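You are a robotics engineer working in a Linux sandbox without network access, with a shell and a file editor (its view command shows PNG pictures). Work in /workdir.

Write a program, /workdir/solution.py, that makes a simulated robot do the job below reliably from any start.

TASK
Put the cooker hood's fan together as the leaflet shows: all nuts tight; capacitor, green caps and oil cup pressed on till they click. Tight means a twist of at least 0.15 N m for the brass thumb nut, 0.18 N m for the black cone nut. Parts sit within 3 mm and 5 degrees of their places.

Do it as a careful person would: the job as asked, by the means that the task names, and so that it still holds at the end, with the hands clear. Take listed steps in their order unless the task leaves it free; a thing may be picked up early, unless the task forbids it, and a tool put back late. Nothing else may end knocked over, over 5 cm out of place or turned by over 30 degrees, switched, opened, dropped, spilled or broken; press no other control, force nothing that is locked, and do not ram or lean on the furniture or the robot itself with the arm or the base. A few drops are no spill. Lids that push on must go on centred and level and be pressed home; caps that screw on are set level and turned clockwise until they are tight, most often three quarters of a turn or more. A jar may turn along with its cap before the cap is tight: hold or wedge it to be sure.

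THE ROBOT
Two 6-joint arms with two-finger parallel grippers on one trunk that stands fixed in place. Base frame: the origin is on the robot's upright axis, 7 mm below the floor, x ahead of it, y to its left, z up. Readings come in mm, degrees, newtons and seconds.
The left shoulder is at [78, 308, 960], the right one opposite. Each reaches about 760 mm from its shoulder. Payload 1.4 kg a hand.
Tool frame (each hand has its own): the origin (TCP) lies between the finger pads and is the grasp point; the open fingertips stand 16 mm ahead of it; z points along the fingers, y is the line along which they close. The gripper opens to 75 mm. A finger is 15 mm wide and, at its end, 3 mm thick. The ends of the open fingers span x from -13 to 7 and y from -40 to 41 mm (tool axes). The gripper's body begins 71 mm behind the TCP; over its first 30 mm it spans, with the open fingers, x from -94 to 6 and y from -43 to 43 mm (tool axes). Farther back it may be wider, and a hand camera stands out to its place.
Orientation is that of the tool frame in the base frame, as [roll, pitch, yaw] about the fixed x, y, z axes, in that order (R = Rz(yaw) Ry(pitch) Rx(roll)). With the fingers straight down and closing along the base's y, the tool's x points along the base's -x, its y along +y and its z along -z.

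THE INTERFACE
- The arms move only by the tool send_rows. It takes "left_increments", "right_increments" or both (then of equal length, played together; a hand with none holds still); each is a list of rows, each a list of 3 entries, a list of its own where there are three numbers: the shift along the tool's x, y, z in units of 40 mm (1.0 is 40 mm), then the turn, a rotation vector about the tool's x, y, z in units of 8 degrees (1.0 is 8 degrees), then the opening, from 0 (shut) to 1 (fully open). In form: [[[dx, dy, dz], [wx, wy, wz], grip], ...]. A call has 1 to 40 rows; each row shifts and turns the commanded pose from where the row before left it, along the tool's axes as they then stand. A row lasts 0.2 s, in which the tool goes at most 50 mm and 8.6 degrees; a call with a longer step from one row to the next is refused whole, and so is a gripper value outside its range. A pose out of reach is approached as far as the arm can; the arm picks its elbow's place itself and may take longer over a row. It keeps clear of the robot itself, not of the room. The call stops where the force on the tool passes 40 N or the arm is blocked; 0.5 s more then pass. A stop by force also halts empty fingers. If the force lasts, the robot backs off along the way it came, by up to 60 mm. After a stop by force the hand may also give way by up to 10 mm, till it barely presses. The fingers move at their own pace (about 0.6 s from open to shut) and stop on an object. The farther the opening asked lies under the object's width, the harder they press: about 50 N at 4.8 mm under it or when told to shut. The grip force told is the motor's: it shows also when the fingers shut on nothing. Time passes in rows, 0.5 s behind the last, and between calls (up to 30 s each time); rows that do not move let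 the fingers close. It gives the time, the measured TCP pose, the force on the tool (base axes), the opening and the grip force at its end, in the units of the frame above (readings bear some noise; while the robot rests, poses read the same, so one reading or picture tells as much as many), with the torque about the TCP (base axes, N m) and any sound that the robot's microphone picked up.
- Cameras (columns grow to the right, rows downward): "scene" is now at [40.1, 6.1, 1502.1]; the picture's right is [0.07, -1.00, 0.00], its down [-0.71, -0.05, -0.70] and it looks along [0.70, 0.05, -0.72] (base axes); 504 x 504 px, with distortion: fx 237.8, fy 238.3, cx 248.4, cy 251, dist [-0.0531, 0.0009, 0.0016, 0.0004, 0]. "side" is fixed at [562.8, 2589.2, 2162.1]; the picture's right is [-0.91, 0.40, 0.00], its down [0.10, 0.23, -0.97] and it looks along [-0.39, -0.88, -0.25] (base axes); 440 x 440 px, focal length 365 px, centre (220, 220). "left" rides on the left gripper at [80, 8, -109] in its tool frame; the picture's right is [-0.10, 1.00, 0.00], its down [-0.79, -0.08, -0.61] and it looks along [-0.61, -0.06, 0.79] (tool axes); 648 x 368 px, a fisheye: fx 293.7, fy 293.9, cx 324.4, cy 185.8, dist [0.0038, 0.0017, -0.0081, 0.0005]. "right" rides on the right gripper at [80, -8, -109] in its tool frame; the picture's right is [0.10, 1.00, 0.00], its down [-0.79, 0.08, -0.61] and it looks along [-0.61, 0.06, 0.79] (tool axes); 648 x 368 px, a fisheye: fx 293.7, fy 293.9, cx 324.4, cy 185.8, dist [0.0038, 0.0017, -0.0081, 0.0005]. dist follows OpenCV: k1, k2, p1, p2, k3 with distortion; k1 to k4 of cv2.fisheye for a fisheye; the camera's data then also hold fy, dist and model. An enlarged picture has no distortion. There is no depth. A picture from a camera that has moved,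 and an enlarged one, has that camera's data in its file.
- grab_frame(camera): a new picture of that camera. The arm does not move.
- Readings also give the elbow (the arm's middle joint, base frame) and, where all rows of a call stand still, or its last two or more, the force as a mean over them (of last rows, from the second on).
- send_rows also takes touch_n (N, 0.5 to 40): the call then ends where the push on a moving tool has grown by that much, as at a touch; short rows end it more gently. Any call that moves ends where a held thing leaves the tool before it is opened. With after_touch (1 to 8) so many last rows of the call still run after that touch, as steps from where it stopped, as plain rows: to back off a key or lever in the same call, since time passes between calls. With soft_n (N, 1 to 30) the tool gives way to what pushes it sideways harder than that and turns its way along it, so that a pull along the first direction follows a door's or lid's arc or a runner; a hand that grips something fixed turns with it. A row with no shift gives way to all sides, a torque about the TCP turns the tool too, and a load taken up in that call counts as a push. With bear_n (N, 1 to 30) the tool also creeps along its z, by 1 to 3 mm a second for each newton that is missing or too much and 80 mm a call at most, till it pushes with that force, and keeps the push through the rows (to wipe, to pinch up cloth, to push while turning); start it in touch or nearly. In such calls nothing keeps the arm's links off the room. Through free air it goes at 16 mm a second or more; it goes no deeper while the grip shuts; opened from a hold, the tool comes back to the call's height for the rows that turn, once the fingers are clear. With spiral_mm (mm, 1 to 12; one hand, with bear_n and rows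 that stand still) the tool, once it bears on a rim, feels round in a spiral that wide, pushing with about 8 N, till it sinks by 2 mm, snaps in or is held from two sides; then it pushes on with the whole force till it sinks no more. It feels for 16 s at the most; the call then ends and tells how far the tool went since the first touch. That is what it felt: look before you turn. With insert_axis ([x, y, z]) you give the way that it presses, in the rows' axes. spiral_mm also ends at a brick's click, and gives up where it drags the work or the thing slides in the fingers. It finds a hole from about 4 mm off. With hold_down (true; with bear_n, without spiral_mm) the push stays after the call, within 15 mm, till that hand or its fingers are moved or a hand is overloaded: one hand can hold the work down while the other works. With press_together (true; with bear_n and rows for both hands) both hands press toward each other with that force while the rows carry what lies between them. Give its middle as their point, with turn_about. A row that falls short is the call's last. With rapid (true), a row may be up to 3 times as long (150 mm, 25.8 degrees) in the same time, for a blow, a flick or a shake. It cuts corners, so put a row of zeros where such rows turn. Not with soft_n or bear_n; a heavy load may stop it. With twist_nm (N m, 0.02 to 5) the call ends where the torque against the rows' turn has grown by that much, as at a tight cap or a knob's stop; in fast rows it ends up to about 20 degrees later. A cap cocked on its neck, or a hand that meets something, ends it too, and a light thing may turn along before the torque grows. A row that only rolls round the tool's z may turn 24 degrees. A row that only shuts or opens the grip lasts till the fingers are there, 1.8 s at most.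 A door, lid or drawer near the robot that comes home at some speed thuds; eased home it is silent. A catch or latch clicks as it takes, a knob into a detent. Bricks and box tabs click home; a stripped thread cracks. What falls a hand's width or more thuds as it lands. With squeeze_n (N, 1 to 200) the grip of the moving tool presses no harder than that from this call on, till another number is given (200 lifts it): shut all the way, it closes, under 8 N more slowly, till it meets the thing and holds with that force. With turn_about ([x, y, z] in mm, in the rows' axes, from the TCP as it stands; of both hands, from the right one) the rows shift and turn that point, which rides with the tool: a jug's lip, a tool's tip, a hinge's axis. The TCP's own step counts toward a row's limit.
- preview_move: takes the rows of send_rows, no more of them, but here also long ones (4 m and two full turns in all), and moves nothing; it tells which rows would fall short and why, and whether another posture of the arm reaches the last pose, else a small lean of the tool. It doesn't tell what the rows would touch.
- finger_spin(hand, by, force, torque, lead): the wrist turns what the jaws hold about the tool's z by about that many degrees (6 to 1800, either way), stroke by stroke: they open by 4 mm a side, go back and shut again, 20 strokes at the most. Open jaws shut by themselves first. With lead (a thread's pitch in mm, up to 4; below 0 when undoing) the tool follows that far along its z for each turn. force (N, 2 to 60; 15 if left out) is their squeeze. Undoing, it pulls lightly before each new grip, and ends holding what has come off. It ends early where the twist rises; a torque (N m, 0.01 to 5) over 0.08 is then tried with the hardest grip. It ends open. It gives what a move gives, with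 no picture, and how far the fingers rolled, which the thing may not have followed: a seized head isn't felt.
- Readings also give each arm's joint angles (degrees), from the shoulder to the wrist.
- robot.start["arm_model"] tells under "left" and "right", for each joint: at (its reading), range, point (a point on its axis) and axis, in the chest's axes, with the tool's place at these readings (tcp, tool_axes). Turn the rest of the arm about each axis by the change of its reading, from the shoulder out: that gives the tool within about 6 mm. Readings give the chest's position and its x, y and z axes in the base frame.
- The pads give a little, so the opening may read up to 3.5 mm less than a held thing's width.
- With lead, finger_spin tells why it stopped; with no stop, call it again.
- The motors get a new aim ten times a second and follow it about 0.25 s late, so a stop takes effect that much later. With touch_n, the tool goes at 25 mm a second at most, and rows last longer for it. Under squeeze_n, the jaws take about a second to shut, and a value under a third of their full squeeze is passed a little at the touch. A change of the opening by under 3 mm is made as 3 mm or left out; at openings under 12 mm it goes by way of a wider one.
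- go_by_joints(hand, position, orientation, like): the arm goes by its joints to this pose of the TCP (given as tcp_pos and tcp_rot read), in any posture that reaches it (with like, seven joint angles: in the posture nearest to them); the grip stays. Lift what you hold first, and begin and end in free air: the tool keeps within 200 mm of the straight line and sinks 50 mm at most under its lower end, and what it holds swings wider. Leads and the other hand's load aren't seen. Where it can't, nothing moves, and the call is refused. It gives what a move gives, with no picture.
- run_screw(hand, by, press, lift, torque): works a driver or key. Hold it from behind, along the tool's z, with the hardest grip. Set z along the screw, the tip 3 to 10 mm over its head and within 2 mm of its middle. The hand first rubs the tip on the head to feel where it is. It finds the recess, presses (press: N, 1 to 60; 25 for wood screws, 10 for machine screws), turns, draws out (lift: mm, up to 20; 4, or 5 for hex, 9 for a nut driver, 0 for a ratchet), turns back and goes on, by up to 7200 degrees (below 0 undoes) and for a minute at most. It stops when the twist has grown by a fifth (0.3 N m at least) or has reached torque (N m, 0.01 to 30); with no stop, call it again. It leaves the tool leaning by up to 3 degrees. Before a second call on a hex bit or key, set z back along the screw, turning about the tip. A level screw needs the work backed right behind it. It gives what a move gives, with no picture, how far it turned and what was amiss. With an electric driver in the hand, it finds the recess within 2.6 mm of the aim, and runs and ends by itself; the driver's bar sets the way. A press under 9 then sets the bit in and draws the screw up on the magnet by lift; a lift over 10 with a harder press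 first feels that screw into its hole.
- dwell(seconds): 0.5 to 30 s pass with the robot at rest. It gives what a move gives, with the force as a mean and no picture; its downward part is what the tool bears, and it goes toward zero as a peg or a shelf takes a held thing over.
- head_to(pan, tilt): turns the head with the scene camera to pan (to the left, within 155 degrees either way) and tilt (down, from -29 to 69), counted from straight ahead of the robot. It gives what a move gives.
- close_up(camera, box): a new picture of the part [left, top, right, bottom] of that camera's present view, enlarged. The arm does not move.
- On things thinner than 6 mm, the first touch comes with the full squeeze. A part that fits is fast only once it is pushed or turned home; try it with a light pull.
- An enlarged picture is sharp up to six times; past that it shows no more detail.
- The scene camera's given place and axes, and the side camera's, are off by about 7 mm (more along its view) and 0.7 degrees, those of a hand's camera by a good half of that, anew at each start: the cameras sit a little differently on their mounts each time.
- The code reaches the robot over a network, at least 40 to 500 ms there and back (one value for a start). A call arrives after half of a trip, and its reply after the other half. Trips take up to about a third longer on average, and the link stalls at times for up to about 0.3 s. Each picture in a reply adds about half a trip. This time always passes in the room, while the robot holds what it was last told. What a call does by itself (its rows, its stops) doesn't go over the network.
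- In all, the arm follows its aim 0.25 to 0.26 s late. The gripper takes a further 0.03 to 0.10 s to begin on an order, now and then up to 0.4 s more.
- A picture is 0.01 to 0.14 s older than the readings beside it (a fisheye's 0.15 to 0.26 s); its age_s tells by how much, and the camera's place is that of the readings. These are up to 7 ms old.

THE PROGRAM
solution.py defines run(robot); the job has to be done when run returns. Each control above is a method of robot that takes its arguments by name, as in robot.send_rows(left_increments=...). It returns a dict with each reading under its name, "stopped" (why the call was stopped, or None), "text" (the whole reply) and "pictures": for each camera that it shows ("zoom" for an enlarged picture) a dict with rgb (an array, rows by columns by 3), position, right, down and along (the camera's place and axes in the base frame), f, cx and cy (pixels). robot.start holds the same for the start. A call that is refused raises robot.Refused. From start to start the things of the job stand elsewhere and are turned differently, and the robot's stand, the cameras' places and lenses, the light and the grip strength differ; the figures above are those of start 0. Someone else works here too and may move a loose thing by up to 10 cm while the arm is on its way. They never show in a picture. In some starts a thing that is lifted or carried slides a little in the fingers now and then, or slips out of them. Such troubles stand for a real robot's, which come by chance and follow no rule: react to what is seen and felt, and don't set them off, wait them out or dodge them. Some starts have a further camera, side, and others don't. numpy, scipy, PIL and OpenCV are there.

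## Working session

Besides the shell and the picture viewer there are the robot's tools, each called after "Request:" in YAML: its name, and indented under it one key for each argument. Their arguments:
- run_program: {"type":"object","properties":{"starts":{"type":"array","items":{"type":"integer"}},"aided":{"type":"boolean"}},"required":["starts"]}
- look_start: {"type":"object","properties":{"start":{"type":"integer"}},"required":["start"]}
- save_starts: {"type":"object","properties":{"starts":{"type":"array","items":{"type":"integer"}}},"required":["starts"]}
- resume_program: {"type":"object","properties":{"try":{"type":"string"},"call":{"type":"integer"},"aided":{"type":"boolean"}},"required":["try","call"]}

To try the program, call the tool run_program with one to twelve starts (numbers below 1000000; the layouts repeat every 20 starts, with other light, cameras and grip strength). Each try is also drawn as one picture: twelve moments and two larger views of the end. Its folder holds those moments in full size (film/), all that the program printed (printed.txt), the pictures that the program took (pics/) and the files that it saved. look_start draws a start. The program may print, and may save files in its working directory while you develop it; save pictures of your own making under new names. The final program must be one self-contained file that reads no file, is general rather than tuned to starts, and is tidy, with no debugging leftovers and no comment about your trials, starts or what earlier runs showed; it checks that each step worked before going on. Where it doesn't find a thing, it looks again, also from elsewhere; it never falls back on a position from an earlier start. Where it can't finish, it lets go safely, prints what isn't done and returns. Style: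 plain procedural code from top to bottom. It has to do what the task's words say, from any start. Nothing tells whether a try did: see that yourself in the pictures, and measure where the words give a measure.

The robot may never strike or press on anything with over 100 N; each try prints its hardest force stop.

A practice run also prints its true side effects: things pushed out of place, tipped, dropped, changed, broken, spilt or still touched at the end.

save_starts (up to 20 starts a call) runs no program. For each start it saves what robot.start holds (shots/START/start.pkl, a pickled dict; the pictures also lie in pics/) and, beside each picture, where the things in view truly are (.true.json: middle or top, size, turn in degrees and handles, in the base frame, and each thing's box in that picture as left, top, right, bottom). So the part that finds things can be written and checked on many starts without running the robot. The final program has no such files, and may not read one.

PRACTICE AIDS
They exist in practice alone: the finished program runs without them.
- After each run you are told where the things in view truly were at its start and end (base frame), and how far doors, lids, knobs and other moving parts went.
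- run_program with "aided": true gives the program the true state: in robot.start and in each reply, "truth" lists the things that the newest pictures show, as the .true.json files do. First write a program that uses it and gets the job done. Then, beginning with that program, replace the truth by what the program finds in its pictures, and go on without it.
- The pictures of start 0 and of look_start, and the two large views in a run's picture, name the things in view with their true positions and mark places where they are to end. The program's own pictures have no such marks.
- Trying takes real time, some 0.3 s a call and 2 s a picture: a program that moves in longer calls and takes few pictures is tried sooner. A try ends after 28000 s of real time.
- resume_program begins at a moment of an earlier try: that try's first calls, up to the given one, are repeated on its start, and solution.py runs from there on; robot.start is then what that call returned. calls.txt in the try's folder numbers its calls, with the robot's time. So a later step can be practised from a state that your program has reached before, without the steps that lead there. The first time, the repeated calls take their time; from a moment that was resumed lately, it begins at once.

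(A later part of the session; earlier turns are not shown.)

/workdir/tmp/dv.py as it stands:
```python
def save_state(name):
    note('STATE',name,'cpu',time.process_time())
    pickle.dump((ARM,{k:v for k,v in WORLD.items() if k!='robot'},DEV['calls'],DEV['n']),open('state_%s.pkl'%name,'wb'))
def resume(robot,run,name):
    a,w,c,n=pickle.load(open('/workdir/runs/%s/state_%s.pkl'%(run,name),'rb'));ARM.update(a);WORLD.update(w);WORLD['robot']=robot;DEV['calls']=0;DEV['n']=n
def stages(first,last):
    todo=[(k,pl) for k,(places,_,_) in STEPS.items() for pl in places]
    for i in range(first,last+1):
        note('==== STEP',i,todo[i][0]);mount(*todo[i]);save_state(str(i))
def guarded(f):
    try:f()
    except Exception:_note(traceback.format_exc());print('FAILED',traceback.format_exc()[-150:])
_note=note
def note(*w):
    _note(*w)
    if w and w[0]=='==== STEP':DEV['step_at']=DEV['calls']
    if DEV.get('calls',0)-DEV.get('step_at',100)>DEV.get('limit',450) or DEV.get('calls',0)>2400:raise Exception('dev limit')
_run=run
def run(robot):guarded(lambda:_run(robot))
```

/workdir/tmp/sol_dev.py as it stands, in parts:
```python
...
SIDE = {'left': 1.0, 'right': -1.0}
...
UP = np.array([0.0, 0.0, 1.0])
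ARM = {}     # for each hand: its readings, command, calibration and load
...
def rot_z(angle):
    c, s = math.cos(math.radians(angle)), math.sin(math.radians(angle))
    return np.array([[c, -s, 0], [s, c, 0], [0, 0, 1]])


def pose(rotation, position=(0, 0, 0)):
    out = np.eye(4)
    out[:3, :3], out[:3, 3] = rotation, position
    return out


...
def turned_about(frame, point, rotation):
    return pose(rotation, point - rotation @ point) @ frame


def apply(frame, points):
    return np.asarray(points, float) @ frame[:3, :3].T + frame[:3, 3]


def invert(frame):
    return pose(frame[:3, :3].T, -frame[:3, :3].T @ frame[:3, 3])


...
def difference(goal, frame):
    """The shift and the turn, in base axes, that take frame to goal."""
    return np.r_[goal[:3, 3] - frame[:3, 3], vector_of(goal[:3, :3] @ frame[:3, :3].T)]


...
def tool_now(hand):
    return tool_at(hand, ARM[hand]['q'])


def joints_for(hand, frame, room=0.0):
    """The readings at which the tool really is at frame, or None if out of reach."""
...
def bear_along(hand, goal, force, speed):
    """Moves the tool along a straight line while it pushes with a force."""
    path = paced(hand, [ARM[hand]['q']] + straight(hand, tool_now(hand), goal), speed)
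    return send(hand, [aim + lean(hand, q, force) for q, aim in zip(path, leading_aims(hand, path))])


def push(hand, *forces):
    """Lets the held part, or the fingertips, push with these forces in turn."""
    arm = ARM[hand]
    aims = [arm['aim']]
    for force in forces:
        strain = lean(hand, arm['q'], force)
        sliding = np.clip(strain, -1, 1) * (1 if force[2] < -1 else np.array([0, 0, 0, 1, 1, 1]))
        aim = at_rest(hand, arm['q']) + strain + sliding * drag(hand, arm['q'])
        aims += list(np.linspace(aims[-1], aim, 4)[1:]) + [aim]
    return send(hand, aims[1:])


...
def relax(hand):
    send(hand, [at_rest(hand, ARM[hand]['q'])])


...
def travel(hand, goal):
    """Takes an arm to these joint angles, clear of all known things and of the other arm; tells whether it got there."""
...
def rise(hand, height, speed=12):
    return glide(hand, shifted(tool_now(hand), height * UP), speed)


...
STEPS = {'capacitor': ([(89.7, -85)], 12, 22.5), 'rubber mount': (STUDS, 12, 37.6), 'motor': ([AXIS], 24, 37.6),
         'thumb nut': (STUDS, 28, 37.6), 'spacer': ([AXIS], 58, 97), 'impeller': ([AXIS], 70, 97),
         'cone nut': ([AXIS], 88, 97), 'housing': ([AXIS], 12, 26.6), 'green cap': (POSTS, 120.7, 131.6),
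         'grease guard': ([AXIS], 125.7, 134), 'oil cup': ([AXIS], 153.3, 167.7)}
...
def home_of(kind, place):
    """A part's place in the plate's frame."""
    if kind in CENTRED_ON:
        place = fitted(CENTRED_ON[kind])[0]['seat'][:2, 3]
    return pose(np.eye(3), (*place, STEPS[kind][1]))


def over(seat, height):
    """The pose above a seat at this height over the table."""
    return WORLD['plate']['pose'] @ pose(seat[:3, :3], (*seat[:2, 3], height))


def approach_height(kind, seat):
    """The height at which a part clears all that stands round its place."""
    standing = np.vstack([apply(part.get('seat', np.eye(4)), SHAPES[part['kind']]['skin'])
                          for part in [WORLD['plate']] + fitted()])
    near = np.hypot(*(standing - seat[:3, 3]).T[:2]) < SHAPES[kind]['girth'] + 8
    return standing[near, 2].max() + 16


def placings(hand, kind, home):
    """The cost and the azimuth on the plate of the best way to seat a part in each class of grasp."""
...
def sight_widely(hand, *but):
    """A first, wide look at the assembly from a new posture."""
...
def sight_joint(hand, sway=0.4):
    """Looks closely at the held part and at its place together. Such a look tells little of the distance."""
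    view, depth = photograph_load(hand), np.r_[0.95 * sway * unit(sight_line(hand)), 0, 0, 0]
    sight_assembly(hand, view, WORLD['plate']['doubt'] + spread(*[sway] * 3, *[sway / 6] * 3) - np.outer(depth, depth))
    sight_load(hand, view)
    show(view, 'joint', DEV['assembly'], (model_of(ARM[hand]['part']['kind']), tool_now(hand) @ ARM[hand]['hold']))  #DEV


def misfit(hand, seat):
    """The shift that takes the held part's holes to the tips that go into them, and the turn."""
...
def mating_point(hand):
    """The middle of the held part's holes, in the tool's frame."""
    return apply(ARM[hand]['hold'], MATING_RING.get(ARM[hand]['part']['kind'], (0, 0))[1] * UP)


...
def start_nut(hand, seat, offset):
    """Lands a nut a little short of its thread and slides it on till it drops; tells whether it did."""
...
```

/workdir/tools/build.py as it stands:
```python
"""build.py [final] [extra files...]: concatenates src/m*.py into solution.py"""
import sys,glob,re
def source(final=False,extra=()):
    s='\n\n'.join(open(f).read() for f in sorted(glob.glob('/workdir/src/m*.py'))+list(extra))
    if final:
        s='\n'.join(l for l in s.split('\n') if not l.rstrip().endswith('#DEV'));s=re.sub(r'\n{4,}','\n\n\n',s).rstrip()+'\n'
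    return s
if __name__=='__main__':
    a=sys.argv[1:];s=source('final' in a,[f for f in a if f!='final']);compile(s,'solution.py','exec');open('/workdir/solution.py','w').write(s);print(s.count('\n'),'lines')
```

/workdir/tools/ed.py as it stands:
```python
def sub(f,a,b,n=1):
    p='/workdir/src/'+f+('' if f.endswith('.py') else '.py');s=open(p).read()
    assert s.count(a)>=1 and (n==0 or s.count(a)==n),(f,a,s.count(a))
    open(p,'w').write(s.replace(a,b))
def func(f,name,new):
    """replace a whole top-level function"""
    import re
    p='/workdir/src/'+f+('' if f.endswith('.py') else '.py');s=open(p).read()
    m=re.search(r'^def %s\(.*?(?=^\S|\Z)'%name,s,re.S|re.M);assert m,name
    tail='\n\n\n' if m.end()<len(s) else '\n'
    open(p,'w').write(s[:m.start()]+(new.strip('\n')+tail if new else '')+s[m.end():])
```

```bash
cd /workdir; grep -E 'STATE held|STEP' runs/045_start142/log.txt | head -30; grep -E 'STATE held|STEP 1[01]' runs/045_start146/log.txt | tail -4; grep -E 'STATE held|STEP 1[01]' runs/045_start151/log.txt | tail -3
```

```text
 228  113 ==== STEP 0 capacitor
 341  187 STATE held187 cpu 59.63
 378  218 ==== STEP 1 rubber mount
 398  228 STATE held228 cpu 62.47
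 443  272 ==== STEP 2 rubber mount
 460  283 STATE held283 cpu 65.79
 493  315 ==== STEP 3 rubber mount
 518  329 STATE held329 cpu 69.06
 550  357 ==== STEP 4 motor
 582  372 STATE held372 cpu 74.12
 629  419 ==== STEP 5 thumb nut
 655  435 STATE held435 cpu 80.0
 940  547 ==== STEP 6 thumb nut
 959  559 STATE held559 cpu 87.08
1222  654 ==== STEP 7 thumb nut
1292  697 STATE held697 cpu 103.79
1588  819 ==== STEP 8 spacer
1607  830 STATE held830 cpu 113.71
1642  865 ==== STEP 9 impeller
1664  882 STATE held882 cpu 117.3
1690  905 ==== STEP 10 cone nut
1709  920 STATE held920 cpu 122.49
1940  997 ==== STEP 11 housing
1998 1030 STATE held1030 cpu 143.01
2028 1058 ==== STEP 12 green cap
2051 1075 STATE held1075 cpu 147.5
2080 1103 ==== STEP 13 green cap
2102 1118 STATE held1118 cpu 150.73
2127 1143 ==== STEP 14 green cap
2151 1160 STATE held1160 cpu 154.23
1461  673 STATE held673 cpu 97.14
1515  715 STATE held715 cpu 100.71
1544  739 ==== STEP 10 cone nut
1566  752 STATE held752 cpu 106.1
1877  972 STATE held972 cpu 120.89
1899  993 ==== STEP 10 cone nut
1920 1005 STATE held1005 cpu 125.46
```

```bash
cd /workdir
cd tools; cat > /tmp/e.py <<'EOF'
from ed import *
sub('m3_arm',"(1 if force[2] < -1 else","(1 if abs(force[2]) > 1 else")
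EOF
PYTHONPATH=.:$PYTHONPATH python3 /tmp/e.py; cd ..
cat > tmp/x.py <<'EOF'
def pull(hand,f):
    z0=tool_now(hand)[:3,3].copy()
    push(hand,f*UP)
    note('PULL',f,tool_now(hand)[:3,3]-z0,ARM[hand]['force'])
    return (tool_now(hand)[:3,3]-z0)[2]
def twist(hand,angle):
    tool=tool_now(hand)
    bear_along(hand,turned_about(tool,apply(tool,mating_point(hand)),rot_z(-angle)),-2*UP*np.sign(angle),6)
    note('TWIST',angle,difference(tool_now(hand),tool))
def run(robot):
    def f():
        c=robot.start['clock']
        resume(robot,*(('045_start142','held435') if c<700 else ('045_start146','held752')))
        hand=[h for h in SIDE if ARM[h]['part']][0]; kind=ARM[hand]['part']['kind']
        home=home_of(kind,STEPS[kind][0][0])
        ways=placings(hand,kind,home)
        height=approach_height(kind,home)
        best=min([(abs(q[5]),y) for y in range(0,360,15) for q in [joints_for(hand,over(home@pose(rot_z(y)),height)@invert(ARM[hand]['hold']),3)] if q is not None])
        seat=home@pose(rot_z(best[1]))
        travel(hand,joints_for(hand,over(seat,height)@invert(ARM[hand]['hold']),-3)); sight_widely(hand)
        for angle,off in ((0,0),(0,0),(15,0),(15,0),(15,4),(15,0)):
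            note('---',angle,off,start_nut(hand,seat,np.array([0,off,0.])))
            if angle: twist(hand,angle)
            up=pull(hand,3)
            sight_joint(hand,1.2); note('after',misfit(hand,seat))
            if misfit(hand,seat)[2]>0:
                pull(hand,6); sight_joint(hand,1.2); note('after',misfit(hand,seat))
            twist(hand,-angle-8); pull(hand,3); rise(hand,6,6); twist(hand,8)
            relax(hand)
    guarded(f)
EOF
python3 tools/build.py tmp/dv.py tmp/x.py
```

```text
2666 lines
```

Request:
resume_program:
  try: "045_start142"
  call: 435

```text
start 142: the program ran to its end; ended at 881 s after 215 calls; force stops 0; side effects: hf nut0 is still touched; picture: runs/046_start142/film.png
truly, at the start (base frame, mm): fan back plate middle [557.0, 152.0, 803.0], turned -89.0 degrees; fan motor middle [390.0, -98.0, 784.0], turned 30.0 degrees; rubber mount middle [433.0, 353.0, 754.0], turned -106.0 degrees; rubber mount middle [378.0, 271.0, 744.0], turned 160.0 degrees; rubber mount middle [536.0, 435.0, 754.0], turned 45.0 degrees; white shaft spacer middle [522.0, -152.0, 754.0], turned 67.0 degrees; fan impeller middle [639.0, -59.0, 769.0], turned -102.0 degrees; fan housing middle [534.0, 592.0, 809.0], turned -177.0 degrees; grease guard middle [709.0, -239.0, 769.0], turned 132.0 degrees; brass thumb nut middle [392.0, 624.0, 747.0], turned -51.0 degrees; brass thumb nut middle [476.0, 436.0, 757.0], turned -39.0 degrees; brass thumb nut middle [584.0, 440.0, 757.0], turned -74.0 degrees; black cone nut middle [522.0, -96.0, 763.0], turned -18.0 degrees; green push cap middle [424.0, 401.0, 757.0], turned 93.0 degrees; green push cap middle [400.0, 319.0, 757.0], turned -104.0 degrees; green push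 cap middle [650.0, 370.0, 757.0], turned 34.0 degrees
truly, at the end (base frame, mm): fan back plate middle [472.0, 124.0, 803.0], turned -87.0 degrees; fan motor middle [464.0, 137.0, 798.0], turned 33.0 degrees; rubber mount middle [438.0, 175.0, 756.0], turned -135.0 degrees; rubber mount middle [533.0, 127.0, 756.0], turned -171.0 degrees; rubber mount middle [444.0, 69.0, 756.0], turned 5.0 degrees; white shaft spacer middle [522.0, -152.0, 754.0], turned 67.0 degrees; fan impeller middle [639.0, -59.0, 769.0], turned -102.0 degrees; fan housing middle [534.0, 592.0, 809.0], turned -177.0 degrees; grease guard middle [709.0, -239.0, 769.0], turned 132.0 degrees; brass thumb nut middle [533.0, 126.0, 789.0], turned -175.0 degrees; brass thumb nut middle [476.0, 436.0, 757.0], turned -39.0 degrees; brass thumb nut middle [584.0, 440.0, 757.0], turned -74.0 degrees; black cone nut middle [522.0, -96.0, 763.0], turned -18.0 degrees; green push cap middle [424.0, 401.0, 757.0], turned 93.0 degrees; green push cap middle [400.0, 319.0, 757.0], turned -104.0 degrees; green push cap middle [650.0, 370.0, 757.0], turned 34.0 degrees
```

Request:
resume_program:
  try: "045_start146"
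  call: 752

```text
start 146: the program ran to its end; ended at 1811 s after 213 calls; force stops 0; side effects: hf cone is still touched; picture: runs/047_start146/film.png
truly, at the start (base frame, mm): fan back plate middle [511.0, 121.0, 806.0], turned -76.0 degrees; fan motor middle [456.0, -117.0, 787.0], turned -166.0 degrees; rubber mount middle [513.0, 301.0, 757.0], turned -32.0 degrees; rubber mount middle [325.0, 294.0, 757.0], turned 155.0 degrees; rubber mount middle [281.0, 481.0, 757.0], turned 30.0 degrees; white shaft spacer middle [585.0, -364.0, 747.0], turned 141.0 degrees; fan impeller middle [613.0, -70.0, 772.0], turned -74.0 degrees; fan housing middle [474.0, 523.0, 812.0], turned 101.0 degrees; grease guard middle [722.0, -310.0, 769.0], turned -110.0 degrees; brass thumb nut middle [256.0, 577.0, 750.0], turned 87.0 degrees; brass thumb nut middle [282.0, 425.0, 760.0], turned -48.0 degrees; brass thumb nut middle [355.0, 365.0, 760.0], turned 156.0 degrees; black cone nut middle [518.0, -283.0, 766.0], turned 15.0 degrees; green push cap middle [262.0, 234.0, 750.0], turned 159.0 degrees; green push cap middle [566.0, 349.0, 760.0], turned -141.0 degrees; green push cap middle [488.0, 359.0, 760.0], turned 142.0 degrees
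truly, at the end (base frame, mm): fan back plate middle [405.0, 75.0, 806.0], turned -77.0 degrees; fan motor middle [420.0, 79.0, 801.0], turned -77.0 degrees; rubber mount middle [386.0, 16.0, 759.0], turned -107.0 degrees; rubber mount middle [362.0, 120.0, 759.0], turned 126.0 degrees; rubber mount middle [464.0, 89.0, 759.0], turned -75.0 degrees; white shaft spacer middle [405.0, 75.0, 805.0], turned -143.0 degrees; fan impeller middle [405.0, 75.0, 832.0], turned -67.0 degrees; fan housing middle [474.0, 523.0, 812.0], turned 101.0 degrees; grease guard middle [721.0, -310.0, 769.0], turned -110.0 degrees; brass thumb nut middle [465.0, 88.0, 778.0], turned -2.0 degrees; brass thumb nut middle [362.0, 120.0, 778.0], turned -171.0 degrees; brass thumb nut middle [386.0, 15.0, 778.0], turned 42.0 degrees; black cone nut middle [411.0, 79.0, 874.0], turned 64.0 degrees; green push cap middle [262.0, 234.0, 750.0], turned 159.0 degrees; green push cap middle [566.0, 349.0, 760.0], turned -141.0 degrees; green push cap middle [488.0, 359.0, 760.0], turned 142.0 degrees
```

```bash
cd /workdir; for r in 046_start142 047_start146; do echo "== $r"; grep -E 'LANDED|PULL|TWIST|after|---|REPLY' runs/$r/log.txt | cut -c1-140; done
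```

```text
== 046_start142
 690   32 LANDED thumb nut 152 [ 0.75 -0.13  2.62  0.66  0.93 -0.  ] [0.14 0.23 3.39] [-4.9  0.9  3.3]
 690   32 --- 0 0 True
 692   33 PULL 3 [ 1.31 -0.21  3.42] [ 2.5 -1.6 -3.6]
 692   34 after [ 1.23 -0.42  1.89  0.8   0.86  0.  ]
 694   35 PULL 6 [18.13 -6.06 29.87] [-0.5  0.2 -1.5]
 694   36 after [-19.06   6.62 -28.63   2.63   5.68   0.01]
 695   37 TWIST -8 [10.92 -3.49  9.77 -1.22 -2.32  7.61]
 697   38 PULL 3 [ 8.5  -3.39 12.31] [ 0.1 -1.2 -2.7]
 700   40 TWIST 8 [-3.06  1.24 -4.14  0.09  0.71 -7.54]
 722   63 LANDED thumb nut 162 [ 0.67 -0.24  2.64  0.38  1.21 -0.  ] [0.07 0.12 3.43] [-1.5  0.2  3.1]
 722   63 --- 0 0 True
 724   64 PULL 3 [ 0.9  -0.26  2.85] [-1.6  1.6 -5.3]
 724   65 after [ 1.23 -0.55  1.76  0.49  1.03  0.  ]
 726   66 PULL 6 [ 0.5  -0.57  1.25] [ 2.6  0.1 -7.7]
 726   67 after [ 1.22 -0.53  1.79  0.48  1.01  0.  ]
 728   68 TWIST -8 [ 6.44 -1.67  4.98 -0.49 -1.21  7.65]
 729   69 PULL 3 [ 5.89 -2.82  9.17] [ 0.5 -0.9 -1.7]
 732   71 TWIST 8 [-0.21  0.85 -0.52  0.04  0.09 -7.57]
 767  107 LANDED thumb nut 171 [ 0.67 -0.24  2.48  0.45  0.85 -0.  ] [0.07 0.12 3.33] [-0.7 -0.2  3.5]
 767  107 --- 15 0 True
 769  108 TWIST 15 [ -0.46  -1.43   0.29  -0.05   0.15 -14.31]
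 770  109 PULL 3 [1.01 1.28 2.79] [-1.4  0.  -3.1]
 770  110 after [ 0.83 -0.77  1.75  0.83  0.68  0.  ]
 772  111 PULL 6 [-0.06 -0.94  1.11] [ 0.9 -0.9 -7.7]
 772  112 after [ 0.83 -0.74  1.81  0.92  0.68  0.01]
 774  113 TWIST -23 [ 7.59 -4.48  6.78 -1.02 -1.46 22.56]
 776  114 PULL 3 [10.03 -4.65 17.94] [ 5.6 -2.2 -1.5]
 779  116 TWIST 8 [-1.74  0.6  -0.57  0.03  0.37 -7.65]
 801  139 LANDED thumb nut 180 [ 0.74 -0.33  2.33  0.38  0.96 -0.  ] [0.05 0.08 3.37] [-4.5  0.5  3. ]
 801  139 --- 15 0 True
 802  140 TWIST 15 [ -0.04  -1.52   0.94  -0.15   0.03 -14.26]
 804  141 PULL 3 [ 0.17 -0.32  2.49] [ 2.1 -2.4 -3.3]
 804  142 after [ 0.83 -0.78  1.68  0.79  0.75  0.  ]
 806  143 PULL 6 [-0.39  0.33  0.75] [ -5.3   1.  -10.5]
 806  144 after [ 0.9  -0.86  1.51  0.82  0.65  0.01]
 807  145 TWIST -23 [ 3.17 -1.35  2.48 -0.16 -0.76 22.29]
 809  146 PULL 3 [ 3.52 -2.17 10.81] [ 0.1 -0.8 -2.1]
 812  148 TWIST 8 [ 0.95  1.14 -0.1   0.11 -0.05 -7.26]
 840  176 LANDED thumb nut 188 [-8.61 -1.54  3.29  0.22  3.58  0.  ] [-6.67 -2.59  0.51] [-2.   0.8  0.9]
 840  176 --- 15 4 False
 842  177 TWIST 15 [  0.62   1.72  -2.17   0.13   0.12 -14.48]
 843  178 PULL 3 [ 4.24 -1.31 12.8 ] [ 0.5 -0.3 -1.8]
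 843  179 after [-12.53  -1.15  -5.91   1.15   4.34  -0.01]
 845  180 TWIST -23 [ 2.1  -3.83  5.26 -0.39 -0.51 22.16]
 847  181 PULL 3 [ 3.59 -2.03  9.01] [ 0.6 -0.6 -1.3]
 848  182 TWIST 8 [-3.74  3.64 -9.08  0.29  1.24 -7.29]
 871  206 LANDED thumb nut 195 [ 0.54 -0.02  2.33  0.66  0.93  0.  ] [0.12 0.23 3.  ] [ 1.2 -0.7  5.7]
 871  206 --- 15 0 True
 872  207 TWIST 15 [ -0.7   -1.56   0.53   0.06  -0.01 -14.3 ]
 874  208 PULL 3 [ 0.04 -0.13  2.45] [-4.5  1.  -7.6]
 874  209 after [ 0.62 -0.5   1.66  0.87  0.59  0.01]
 875  210 PULL 6 [0.81 1.14 0.85] [ -1.2   1.  -10.2]
 875  211 after [0.1  0.03 2.23 1.37 0.97 0.02]
 878  212 TWIST -23 [-0.31 -2.13 -0.67 -0.01  0.37 22.14]
 879  213 PULL 3 [ 4.02 -1.74 10.21] [ 2.9 -0.9 -1.3]
 880  214 TWIST 8 [ 0.58  0.14  3.03 -0.13 -0.29 -0.07]
== 047_start146
1611   40 LANDED cone nut 230 [-6.06 -4.42 -0.48  0.04  1.16 -0.  ] [-4.47 -2.9  -2.65] [ 0.1 -0.4  3. ]
1611   40 --- 0 0 False
1613   41 PULL 3 [ 4.97  4.36 10.24] [ 0.9  1.2 -1.5]
1613   42 after [-10.25  -8.9   -9.12  -1.39   2.14   0.01]
1615   43 TWIST -8 [ 2.47  3.82  6.63  0.96 -1.34  7.7 ]
1617   44 PULL 3 [ 3.85  5.05 13.24] [ 1.4  1.2 -0.7]
1620   46 TWIST 8 [ -2.75  -4.16 -11.18  -1.54   1.43  -7.83]
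1652   75 LANDED cone nut 238 [-0.23 -1.25 -0.32  0.63 -0.17 -0.  ] [ 0.5  -0.54 -1.38] [-0.5 -2.   3.8]
1652   75 --- 0 0 False
1654   76 PULL 3 [ 5.28  4.77 11.51] [ 2.3  2.2 -1.7]
1654   77 after [ -4.96  -6.3  -10.28  -0.39   1.19   0.01]
1656   78 TWIST -8 [ 2.89  1.23  5.01  0.53 -0.91  7.61]
1657   79 PULL 3 [ 4.1   2.88 12.46] [ 0.2  0.2 -2.6]
1661   81 TWIST 8 [-2.85 -2.44 -8.08 -1.09  1.19 -7.61]
1684  103 LANDED cone nut 246 [-0.04 -0.67  1.1  -0.12 -0.1   0.  ] [ 0.31 -0.33  0.6 ] [-0.4 -2.   4.1]
1684  103 --- 15 0 False
1686  104 TWIST 15 [  0.32   0.38  -0.16  -0.15   0.19 -14.46]
1687  105 PULL 3 [ 1.1  -0.1   2.49] [ 4.3  3.4 -3.5]
1687  106 after [-0.1  -0.66  1.27  0.17 -0.39 -0.  ]
1689  107 PULL 6 [0.13 0.19 0.55] [-3.1 -1.5 -9.9]
1689  108 after [-0.16 -0.71  1.34  0.11 -0.44 -0.  ]
1691  109 TWIST -23 [ 1.77  1.07  5.79  0.45 -0.88 22.56]
1693  110 PULL 3 [ 4.21  3.14 12.89] [ 0.5  0.3 -0.8]
1696  112 TWIST 8 [-3.56 -1.35 -7.67 -0.77  1.03 -7.79]
1723  137 LANDED cone nut 254 [-0.1  -0.68  1.25  0.19 -0.34  0.  ] [ 0.29 -0.31  0.69] [3.  2.1 6.4]
1723  137 --- 15 0 False
1725  138 TWIST 15 [ -0.28   0.79  -0.04  -0.27   0.1  -14.47]
1726  139 PULL 3 [0.25 0.47 2.29] [-2.6 -2.  -9.1]
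1726  140 after [-0.12 -0.66  1.31  0.14 -0.7   0.  ]
1728  141 PULL 6 [ 1.27 -0.42  0.76] [  0.4   0.9 -10.3]
1728  142 after [-0.33 -0.81  1.6  -0.   -0.71 -0.  ]
1730  143 TWIST -23 [ 2.43  1.29  5.71  0.42 -1.2  22.57]
1732  144 PULL 3 [ 4.39  3.28 12.33] [ 1.3  1.4 -1.2]
1735  146 TWIST 8 [-3.95 -2.53 -8.7  -1.2   1.34 -7.52]
1756  166 LANDED cone nut 262 [ -8.82 -13.39  -1.07  -1.71   1.11   0.01] [ -7.23 -11.87  -3.16] [1.  0.1 4.5]
1756  166 --- 15 4 False
1758  167 TWIST 15 [  1.33   0.15   0.11  -0.26  -0.33 -14.28]
1760  168 PULL 3 [ 4.51  3.57 12.39] [ 2.7  2.4 -1.2]
1760  169 after [-14.78 -15.9  -11.57  -2.5    3.2    0.01]
1762  170 TWIST -23 [ 2.12  2.69  5.36  0.81 -1.14 22.81]
1763  171 PULL 3 [ 3.69  4.68 12.65] [ 1.1  1.8 -2. ]
1766  173 TWIST 8 [-0.87 -1.66  2.06 -0.19  0.4  -7.8 ]
1797  203 LANDED cone nut 273 [-0.17 -0.78  1.39  0.33 -0.3  -0.  ] [ 0.31 -0.32  0.68] [-2.2 -2.3  2.8]
1797  203 --- 15 0 False
1799  204 TWIST 15 [ -0.44   0.88   0.12  -0.14  -0.08 -14.24]
1800  205 PULL 3 [0.26 0.46 2.64] [-0.3 -0.5 -4.3]
1800  206 after [-0.06 -0.69  1.23  0.39 -0.56 -0.  ]
1802  207 PULL 6 [ 0.5  -0.09  1.23] [  0.6   0.2 -13.4]
1802  208 after [-0.19 -0.73  1.39  0.24 -0.61 -0.  ]
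1804  209 TWIST -23 [ 2.41  0.7   6.33  0.44 -0.97 22.36]
1806  210 PULL 3 [ 4.89  4.63 10.69] [ 0.5  0.4 -2.3]
1810  212 TWIST 8 [-2.41 -2.47 -7.02 -0.96  0.85 -7.65]
```

```bash
cd /workdir
cat runs/045_*/log.txt | grep ' SEAT ' | python3 -c "
import sys,re,collections,numpy as np
d=collections.defaultdict(list)
for l in sys.stdin:
    m=re.search(r'SEAT (.*?) (\d+) ([\d.]+) \[(.*)\] ([\d.]+)',l); d[m[1]].append((float(m[3]),float(m[4].split()[2]),float(m[5])))
for k,v in d.items():
    v=np.array(v); print(k,len(v),'score',np.percentile(v[:,0],[0,5,25,50]).round(2),'z',np.percentile(v[:,1],[0,10,50,90,100]).round(1),'tilt',np.percentile(v[:,2],[50,90,100]).round(1))
"; for r in $(ls runs | grep ^045_); do grep -H 'force' runs/$r/log.txt | cut -c6-230; done
```

```text
capacitor 11 score [0.86 0.86 0.88 0.92] z [10.  10.4 10.8 12.  12. ] tilt [0.9 1.2 1.6]
rubber mount 31 score [0.84 0.88 0.89 0.91] z [11.6 12.  12.3 12.7 12.9] tilt [0.2 0.3 0.7]
motor 10 score [0.62 0.62 0.63 0.65] z [23.7 23.7 23.9 24.2 24.2] tilt [0.2 0.3 0.4]
thumb nut 301 score [0.5  0.55 0.57 0.59] z [27.8 28.7 32.2 34.8 37.2] tilt [1.4 2.6 3.9]
spacer 9 score [0.77 0.77 0.79 0.82] z [57.9 58.1 58.2 58.3 58.3] tilt [0.2 0.3 0.3]
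impeller 9 score [0.71 0.71 0.75 0.76] z [69.6 69.7 69.8 70.2 70.3] tilt [0.2 0.2 0.3]
cone nut 44 score [0.14 0.54 0.61 0.64] z [87.9 88.3 93.3 95.7 95.8] tilt [0.7 3.2 4.4]
housing 6 score [0.69 0.69 0.7  0.71] z [11.9 11.9 12.1 12.7 13.2] tilt [0.3 0.3 0.4]
green cap 18 score [0.8  0.81 0.84 0.87] z [119.7 120.1 120.6 120.8 120.9] tilt [0.3 0.5 1.1]
grease guard 6 score [0.72 0.72 0.74 0.76] z [125.6 125.6 125.7 125.8 125.8] tilt [0.2 0.2 0.2]
oil cup 6 score [0.73 0.73 0.74 0.76] z [153.  153.1 153.2 153.3 153.5] tilt [0.2 0.3 0.4]
045_start151/log.txt:2060 1131 REPLY right ['stops so far: 1, the hardest at 42 N', 'stopped in row 9 (right hand): the force on the tool passed its limit at 42 N (the readings are from after the stop); the commanded pose is 
045_start152/log.txt: 498  271 REPLY left ['stops so far: 1, the hardest at 40 N', 'stopped in row 4 (left hand): the force on the tool passed its limit at 40 N (the readings are from after the stop); the commanded pose is no
045_start157/log.txt: 372  192 REPLY right ['heard: snap', 'stops so far: 1, the hardest at 40 N', 'stopped in row 4 (right hand): the force on the tool passed its limit at 40 N (the readings are from after the stop); the com
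```

```bash
cd /workdir; cat src/m8d_plate.py src/m4_paths.py
```

```text
# ------------------------------------------------- pulling the plate within reach

def plate_track(handle, shift):
    """The poses through which the plate goes, turning as it trails, when this point of it is pulled."""
    frames = [WORLD['plate']['pose']]
    for _ in range(3):
        lever = frames[-1][:3, :2] @ handle
        turn = rot_z(math.degrees(np.cross(lever, shift / 3)[2] / (lever @ lever + 125 ** 2)))
        frames.append(shifted(turned_about(frames[-1], frames[-1][:3, 3] + lever, turn), shift / 3))
    return frames[1:]


def in_the_way(frames):
    """The loose parts that the plate would sweep on this track."""
    def is_swept(part, frame, margin):
        points = apply(invert(frame) @ part['pose'], SHAPES[part['kind']]['skin'])
        return (np.abs(points) < PLATE_SLAB + margin)[:, :2].all(axis=1).any()

    return [part for part in loose() if any(is_swept(part, *at) for at in zip(frames, (4, 8, 12)))]


def plate_cost(frame, margin):
    """How badly the plate lies there: too far or too near, askew, or close to a mat or the table's edge."""
    skin = SHAPES['plate']['skin']
    rim = apply(frame, skin[skin[:, 2] < 5])
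    gaps = [(np.abs(apply(invert(mat), rim)) - corner)[:, :2].max(axis=1).min() for mat, corner in WORLD['mats']]
    gaps.append(apply(invert(WORLD['bench']), rim)[:, 0].min() - WORLD['edge'] + 6)
    askew = (heading((invert(WORLD['bench']) @ frame)[:3, 0]) + 45) % 90 - 45
    strain = sum(max(0, length((frame[:3, 3] - shoulder(hand))[:2]) - 410) ** 2 for hand in SIDE) / 200
    strain += max(0, 405 - frame[0, 3]) ** 2 / 15
    return strain + sum(max(0, margin - gap) ** 2 for gap in gaps) / 2 + askew ** 2 / 10


def handle_grasp(handle, shift):
    """The best hand and pose of the tool, as low as can be, for a pull on a post or stud; or None."""
    options = []
    for height in (32, 45, 60) if handle in POSTS else (24,):
        point = apply(WORLD['plate']['pose'], (*handle, height))
        others, own = obstacles(WORLD['plate'], *fitted(), near=point), obstacles(near=point)
        for hand, azimuth, tilt in itertools.product(SIDE, AZIMUTHS, UPRIGHT_TILTS):
            axes = rot_z(azimuth) @ rot_y(-tilt) @ FINGERS_DOWN
            tools = [pose(axes, point - axes @ (PAD + back * UP)) for back in (0, 20, 40)]
            taking = posture_cost(hand, tools, 30, own, 6)
            leaving = taking and posture_cost(hand, [shifted(tool, shift) for tool in tools], 30, others, 6)
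            if leaving:
                options.append((taking + leaving + height + 0.3 * abs(tilt - 36), hand, tools[0]))
    return min(options, key=lambda option: option[0])[1:] if options else None


def pull_plate(handle, shift):
    """Slides the plate by one of its posts or studs; tells whether a hand could get at that."""
    plate, grasp = WORLD['plate'], handle_grasp(handle, shift)
    if grasp is None:
        return False
    hand, tool = grasp
    grip, backward = invert(plate['pose']) @ tool, pose(np.eye(3), -40 * UP)
    note('PULL', hand, grip[:3, 3], 180 - tilt_of(tool), shift, difference(plate_track(handle, shift)[-1], plate['pose'])); before = plate['pose']  #DEV
    ARM[hand]['opening'] = 30
    if not travel(hand, joints_for(hand, tool @ backward)):
        return False
    if not sight_widely(hand):
        return search_for_plate(hand)
    glide(hand, plate['pose'] @ grip)
    trim(hand, plate['pose'] @ grip)
    set_jaws(hand, 0)
    start = tool_now(hand)
    bear_along(hand, shifted(start, shift + 8 * unit(shift)), 5 * unit(shift), 7)
    relax(hand)
    plate['pose'] = plate_track(handle, (tool_now(hand) - start)[:3, 3] * (1, 1, 0))[-1]
    set_jaws(hand, 30)
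    glide(hand, tool_now(hand) @ backward)
    pivot = apply(plate['pose'], (*handle, 0))
    if not find_plate(hand, [turned_about(plate['pose'], pivot, rot_z(yaw)) for yaw in range(-30, 31, 2)], 6):
        search_for_plate(hand)
    note('pulled', difference(plate['pose'], before))  #DEV
    return True


def find_plate(hand, guesses, sway):
    """Looks for the plate within some sway mm of each of these poses."""
    plate = WORLD['plate']
    view = photograph(hand, middle_of(plate), 200 + 4 * sway)
    model = model_of('plate') + [(SHAPES[part['kind']], part['seat']) for part in fitted()]
    blockers, doubt = blockers_for(hand, plate, *fitted()), spread(sway, sway, 1, 0.3, 0.3, 3)
    guesses = sorted([align(view, model, guess, doubt, blockers) for guess in guesses], key=lambda guess: -guess[1])
    fits = [fit(view, model, guess, doubt, blockers, widths=(8, 5, 3.5, 2.5, 1.5, 1)) for guess, _ in guesses[:6]]
    found = max(fits, key=lambda other: other['score'])
    show(view, 'plate %.2f' % found['score'], (model, found['pose'], blockers))  #DEV
    note('find plate', view['n'], found['score'])  #DEV
    if found['score'] > 0.45:
        plate['pose'] = found['pose']
    return found['score'] > 0.45


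def search_for_plate(hand):
    """Looks at the plate from afar, and round its place if it is not there; tells whether it has been moved."""
    plate = WORLD['plate']
    for _ in range(4):
        go_and_look(hand, middle_of(plate), 330, plate, *fitted())
        if sight_widely(hand):
            return False
        frame, steps = plate['pose'], range(-100, 101, 40)
        if find_plate(hand, [frame @ pose(rot_z(yaw), (x, y, 0))
                             for x, y, yaw in itertools.product(steps, steps, range(-30, 31, 5))], 15):
            return True
    raise RuntimeError('the back plate was lost')


def bring_plate():
    """Clears the plate's way and pulls it to where the hands can work on it from above."""
    shifts = [WORLD['bench'][:3, :2] @ (-depth, across) for depth in range(0, 121, 15) for across in range(-24, 25, 8)]
    stuck, barred = [], []
    for _ in range(10):
        level_plate()
        frame = WORLD['plate']['pose']
        pulls = [(plate_cost(frame, 0) - 22, None, None, [])]
        for handle, shift in itertools.product(set(POSTS + STUDS) - set(barred), shifts):
            if length(shift) > 25 and angle_between(frame[:3, :2] @ handle, shift) < 70:
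                track = plate_track(handle, shift)
                parts = in_the_way(track)
                cost = plate_cost(track[-1], 18) + 0.05 * length(shift) + sum(25 + 999 * (id(part) in stuck) for part in parts)
                pulls.append((cost, handle, shift, parts))
        _, handle, shift, parts = min(pulls, key=lambda pull: pull[0])
        if handle is None:
            break
        if parts:
            stuck += [] if move_away(parts[0]) else [id(parts[0])]
        elif not pull_plate(handle, shift):
            barred.append(handle)
# ------------------------------------------------------------ keeping clear

# The gripper's body, its motor and wrist, the camera's stalk and the camera.
HAND_BOXES = np.array([[(-96, -45, -103), (8, 45, -66)], [(-79, -35, -215), (-9, 35, -101)],
                       [(-12, -15, -128), (80, 15, -112)],
                       [(78, -23, -139), (98, 23, -100)], [(69, -23, -129), (107, 23, -109)]], float)
FINGER_DEPTHS = np.array([0, 3, 8, 14, 27.6, 56, 66, 73, 87])           # back from the tip
FINGER_THICKNESS = np.array([2.3, 3, 3.9, 4.9, 7.3, 19.4, 23.6, 27, 27])
FINGER_BACK = np.array([-6.3, -8.4, -11.8, -16, -25.3, -45, -59, -93, -93])
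FINGER_TIP = 16.0
HOME = np.array([-25.0, -15, 100, 75, 90, 0])
BODY_CORNERS = np.vstack([box_corners(box) for box in HAND_BOXES])
FINGER_CORNERS = np.array([(x, y, FINGER_TIP - depth)
                           for depth, thickness, back in zip(FINGER_DEPTHS, FINGER_THICKNESS, FINGER_BACK)
                           for x in (7, 0, back) for y in (0, thickness)])


def finger_corners(width, side):
    return (FINGER_CORNERS + (0, width / 2, 0)) * (1, side, 1)


def gap_to_hand(points, width):
    """Least distance from the hand to points given in the tool's frame."""
    points = points[(np.abs(points - (5, 0, -100)) < (130, 95, 145)).all(axis=1)]
    if not len(points):
        return 25.0
    x, out, depth = points[:, 0], np.abs(points[:, 1]) - width / 2, FINGER_TIP - points[:, 2]
    fingers = np.max([-depth, x - 7, (np.interp(depth, FINGER_DEPTHS, FINGER_BACK) - x) * 0.82, -out,
                      out - np.interp(depth, FINGER_DEPTHS, FINGER_THICKNESS), depth - 87], axis=0)
    boxes = np.maximum(HAND_BOXES[:, :1] - points, points - HAND_BOXES[:, 1:]).max(axis=2)
    return min(fingers.min(), boxes.min())


def gap_to_robot(points):
    """Least distance to the room that the robot keeps free round its crossbar and its shoulders."""
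    x, y, z = points[:, 0], np.abs(points[:, 1]) - 300, points[:, 2]
    crossbar = np.sqrt((x + 30) ** 2 + np.maximum(y - 120, 0) ** 2 + (z - 830) ** 2).min() - 213
    return min(crossbar, np.sqrt((x - 60) ** 2 + y ** 2 + (z - 920) ** 2).min() - 110)


def slabs():
    """The low things that lie on the table, each as its pose and its far top corner."""
    return WORLD['mats'] + [(WORLD['plate']['pose'], PLATE_SLAB)]


def gap_to_ground(points):
    """Least distance to table, mats and plate; from above, 2 mm closer counts as the same."""
    gap = points[:, 2].min() - WORLD['table'] + 2
    for frame, corner in slabs():
        local = apply(invert(frame), points)
        beside = (np.abs(local[:, :2]) - corner[:2]).max(axis=1)
        gap = min(gap, np.maximum(beside, local[:, 2] - corner[2] + 2).min())
    return gap


def pose_of(thing):
    """A fitted part rides with the plate."""
    return WORLD['plate']['pose'] @ thing['seat'] if 'seat' in thing else thing['pose']


def middle_of(thing):
    return apply(pose_of(thing), SHAPES[thing['kind']]['centre'])


def reach_to(hand, thing):
    return length((middle_of(thing) - shoulder(hand))[:2])


def things(*but):
    """All known things that no hand holds."""
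    left_out = [id(thing) for thing in but] + [id(arm['part']) for arm in ARM.values()]
    return [thing for thing in [WORLD['plate']] + WORLD['parts'] if id(thing) not in left_out]


def obstacles(*but, near=None):
    skins = [apply(pose_of(thing), SHAPES[thing['kind']]['skin']) for thing in things(*but)]
    points = np.vstack(skins + [WORLD['walls']])
    return points if near is None else points[np.linalg.norm(points - near, axis=1) < 230]


def clearance(tool, width, points, load=None):
    """Least distance of the hand, and of its load (shape and hold), from everything."""
    local = apply(invert(tool), points)
    corners = apply(tool, np.vstack([BODY_CORNERS, finger_corners(width, 1), finger_corners(width, -1)]))
    gap = min(gap_to_hand(local, width), gap_to_ground(corners), gap_to_robot(corners))
    if load:
        shape, hold = load
        x, y, z = apply(invert(hold), local).T
        around = np.max([np.hypot(x, y) - shape['girth'], -z, z - shape['height']], axis=0)
        gap = min(gap, around.min(initial=99), gap_to_ground(apply(tool @ hold, shape['skin'][::5])))
    return gap


def load_of(hand):
    part = ARM[hand]['part']
    return part and (SHAPES[part['kind']], ARM[hand]['hold'])


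def stepping_stones(hand, q):
    """Postures above and nearer than q, through which a path may go."""
    tool = tool_at(hand, q)
    outward = rot_z(-SIDE[hand] * q[0])
    stones = [np.r_[q[0], -5, 85, 60, 90, q[5] / 2], np.r_[q[0], HOME[1:]]]
    for rise, back in ((30, 0), (70, 0), (120, 0), (50, 60), (130, 60), (200, 40), (200, 130)):
        for pitch in (0, 8, 16, 28, 45):
            leaning = turned_about(tool, tool[:3, 3], rotation_of(-pitch * outward[:, 1]))
            stone = joints_for(hand, shifted(leaning, rise * UP - back * outward[:, 0]), 2)
            if stone is not None:
                stones.append(stone)
                break
    return stones


def find_path(hand, goal, margin):
    """The shortest clear way over stepping stones, as joint-space corners, or None."""
    arm = ARM[hand]
    points, load, width = obstacles(), load_of(hand), max(arm['width'], arm['opening'])
    nodes = [arm['q'], goal] + stepping_stones(hand, arm['q']) + stepping_stones(hand, goal)
    frames = [tool_at(hand, q) for q in nodes]
    ends = [(frame[:3, 3], clearance(frame, width, points, load) - 1) for frame in frames[:2]]

    def span(i, j):
        step = difference(frames[i], frames[j])
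        return length(step[:3]) + 2 * length(step[3:])

    def is_clear(i, j):
        for q in np.linspace(nodes[i], nodes[j], 2 + int(span(i, j) / 14))[1:]:
            tool = tool_at(hand, q)
            needed = min([margin] + [gap + 0.2 * length(tool[:3, 3] - end) for end, gap in ends])
            if clearance(tool, width, points, load) < needed:
                return False
        return True

    queue, reached = [(0.0, 0.0, [0])], set()
    while queue:
        _, cost, route = heapq.heappop(queue)
        here = route[-1]
        if here in reached or (here and not is_clear(route[-2], here)):
            continue
        if here == 1:
            return [nodes[i] for i in route]
        reached.add(here)
        for there in set(range(len(nodes))) - reached:
            total = cost + span(here, there) + 20
            heapq.heappush(queue, (total + span(there, 1), total, route + [there]))
    return None


def travel(hand, goal):
    """Takes an arm to these joint angles, clear of all known things and of the other arm; tells whether it got there."""
    if goal is None:
        return False
    if goal is not HOME and np.abs(ARM[OTHER[hand]]['q'] - HOME).max() > 10:
        travel(OTHER[hand], HOME)
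    for _ in range(2):
        corners = find_path(hand, goal, 22) or find_path(hand, goal, 8)
        if not corners:
            note('NO PATH', hand, ARM[hand]['q'], goal)  #DEV
            return False
        if follow(hand, paced(hand, corners, 40)) and is_near(hand, tool_at(hand, goal), 20):
            return True
        note('BUMP', hand, difference(tool_at(hand, goal), tool_now(hand)))  #DEV
        dropped = ARM[hand]['part'] and not is_holding(hand)
        WORLD['surprise'] = tool_now(hand)[:3, 3]
        glide(hand, shifted(tool_now(hand), (8, 0, 35)))
        if dropped or goal is not HOME:
            break
    return False


def park():
    for hand in SIDE:
        if np.abs(ARM[hand]['q'] - HOME).max() > 10:
            travel(hand, HOME)
```

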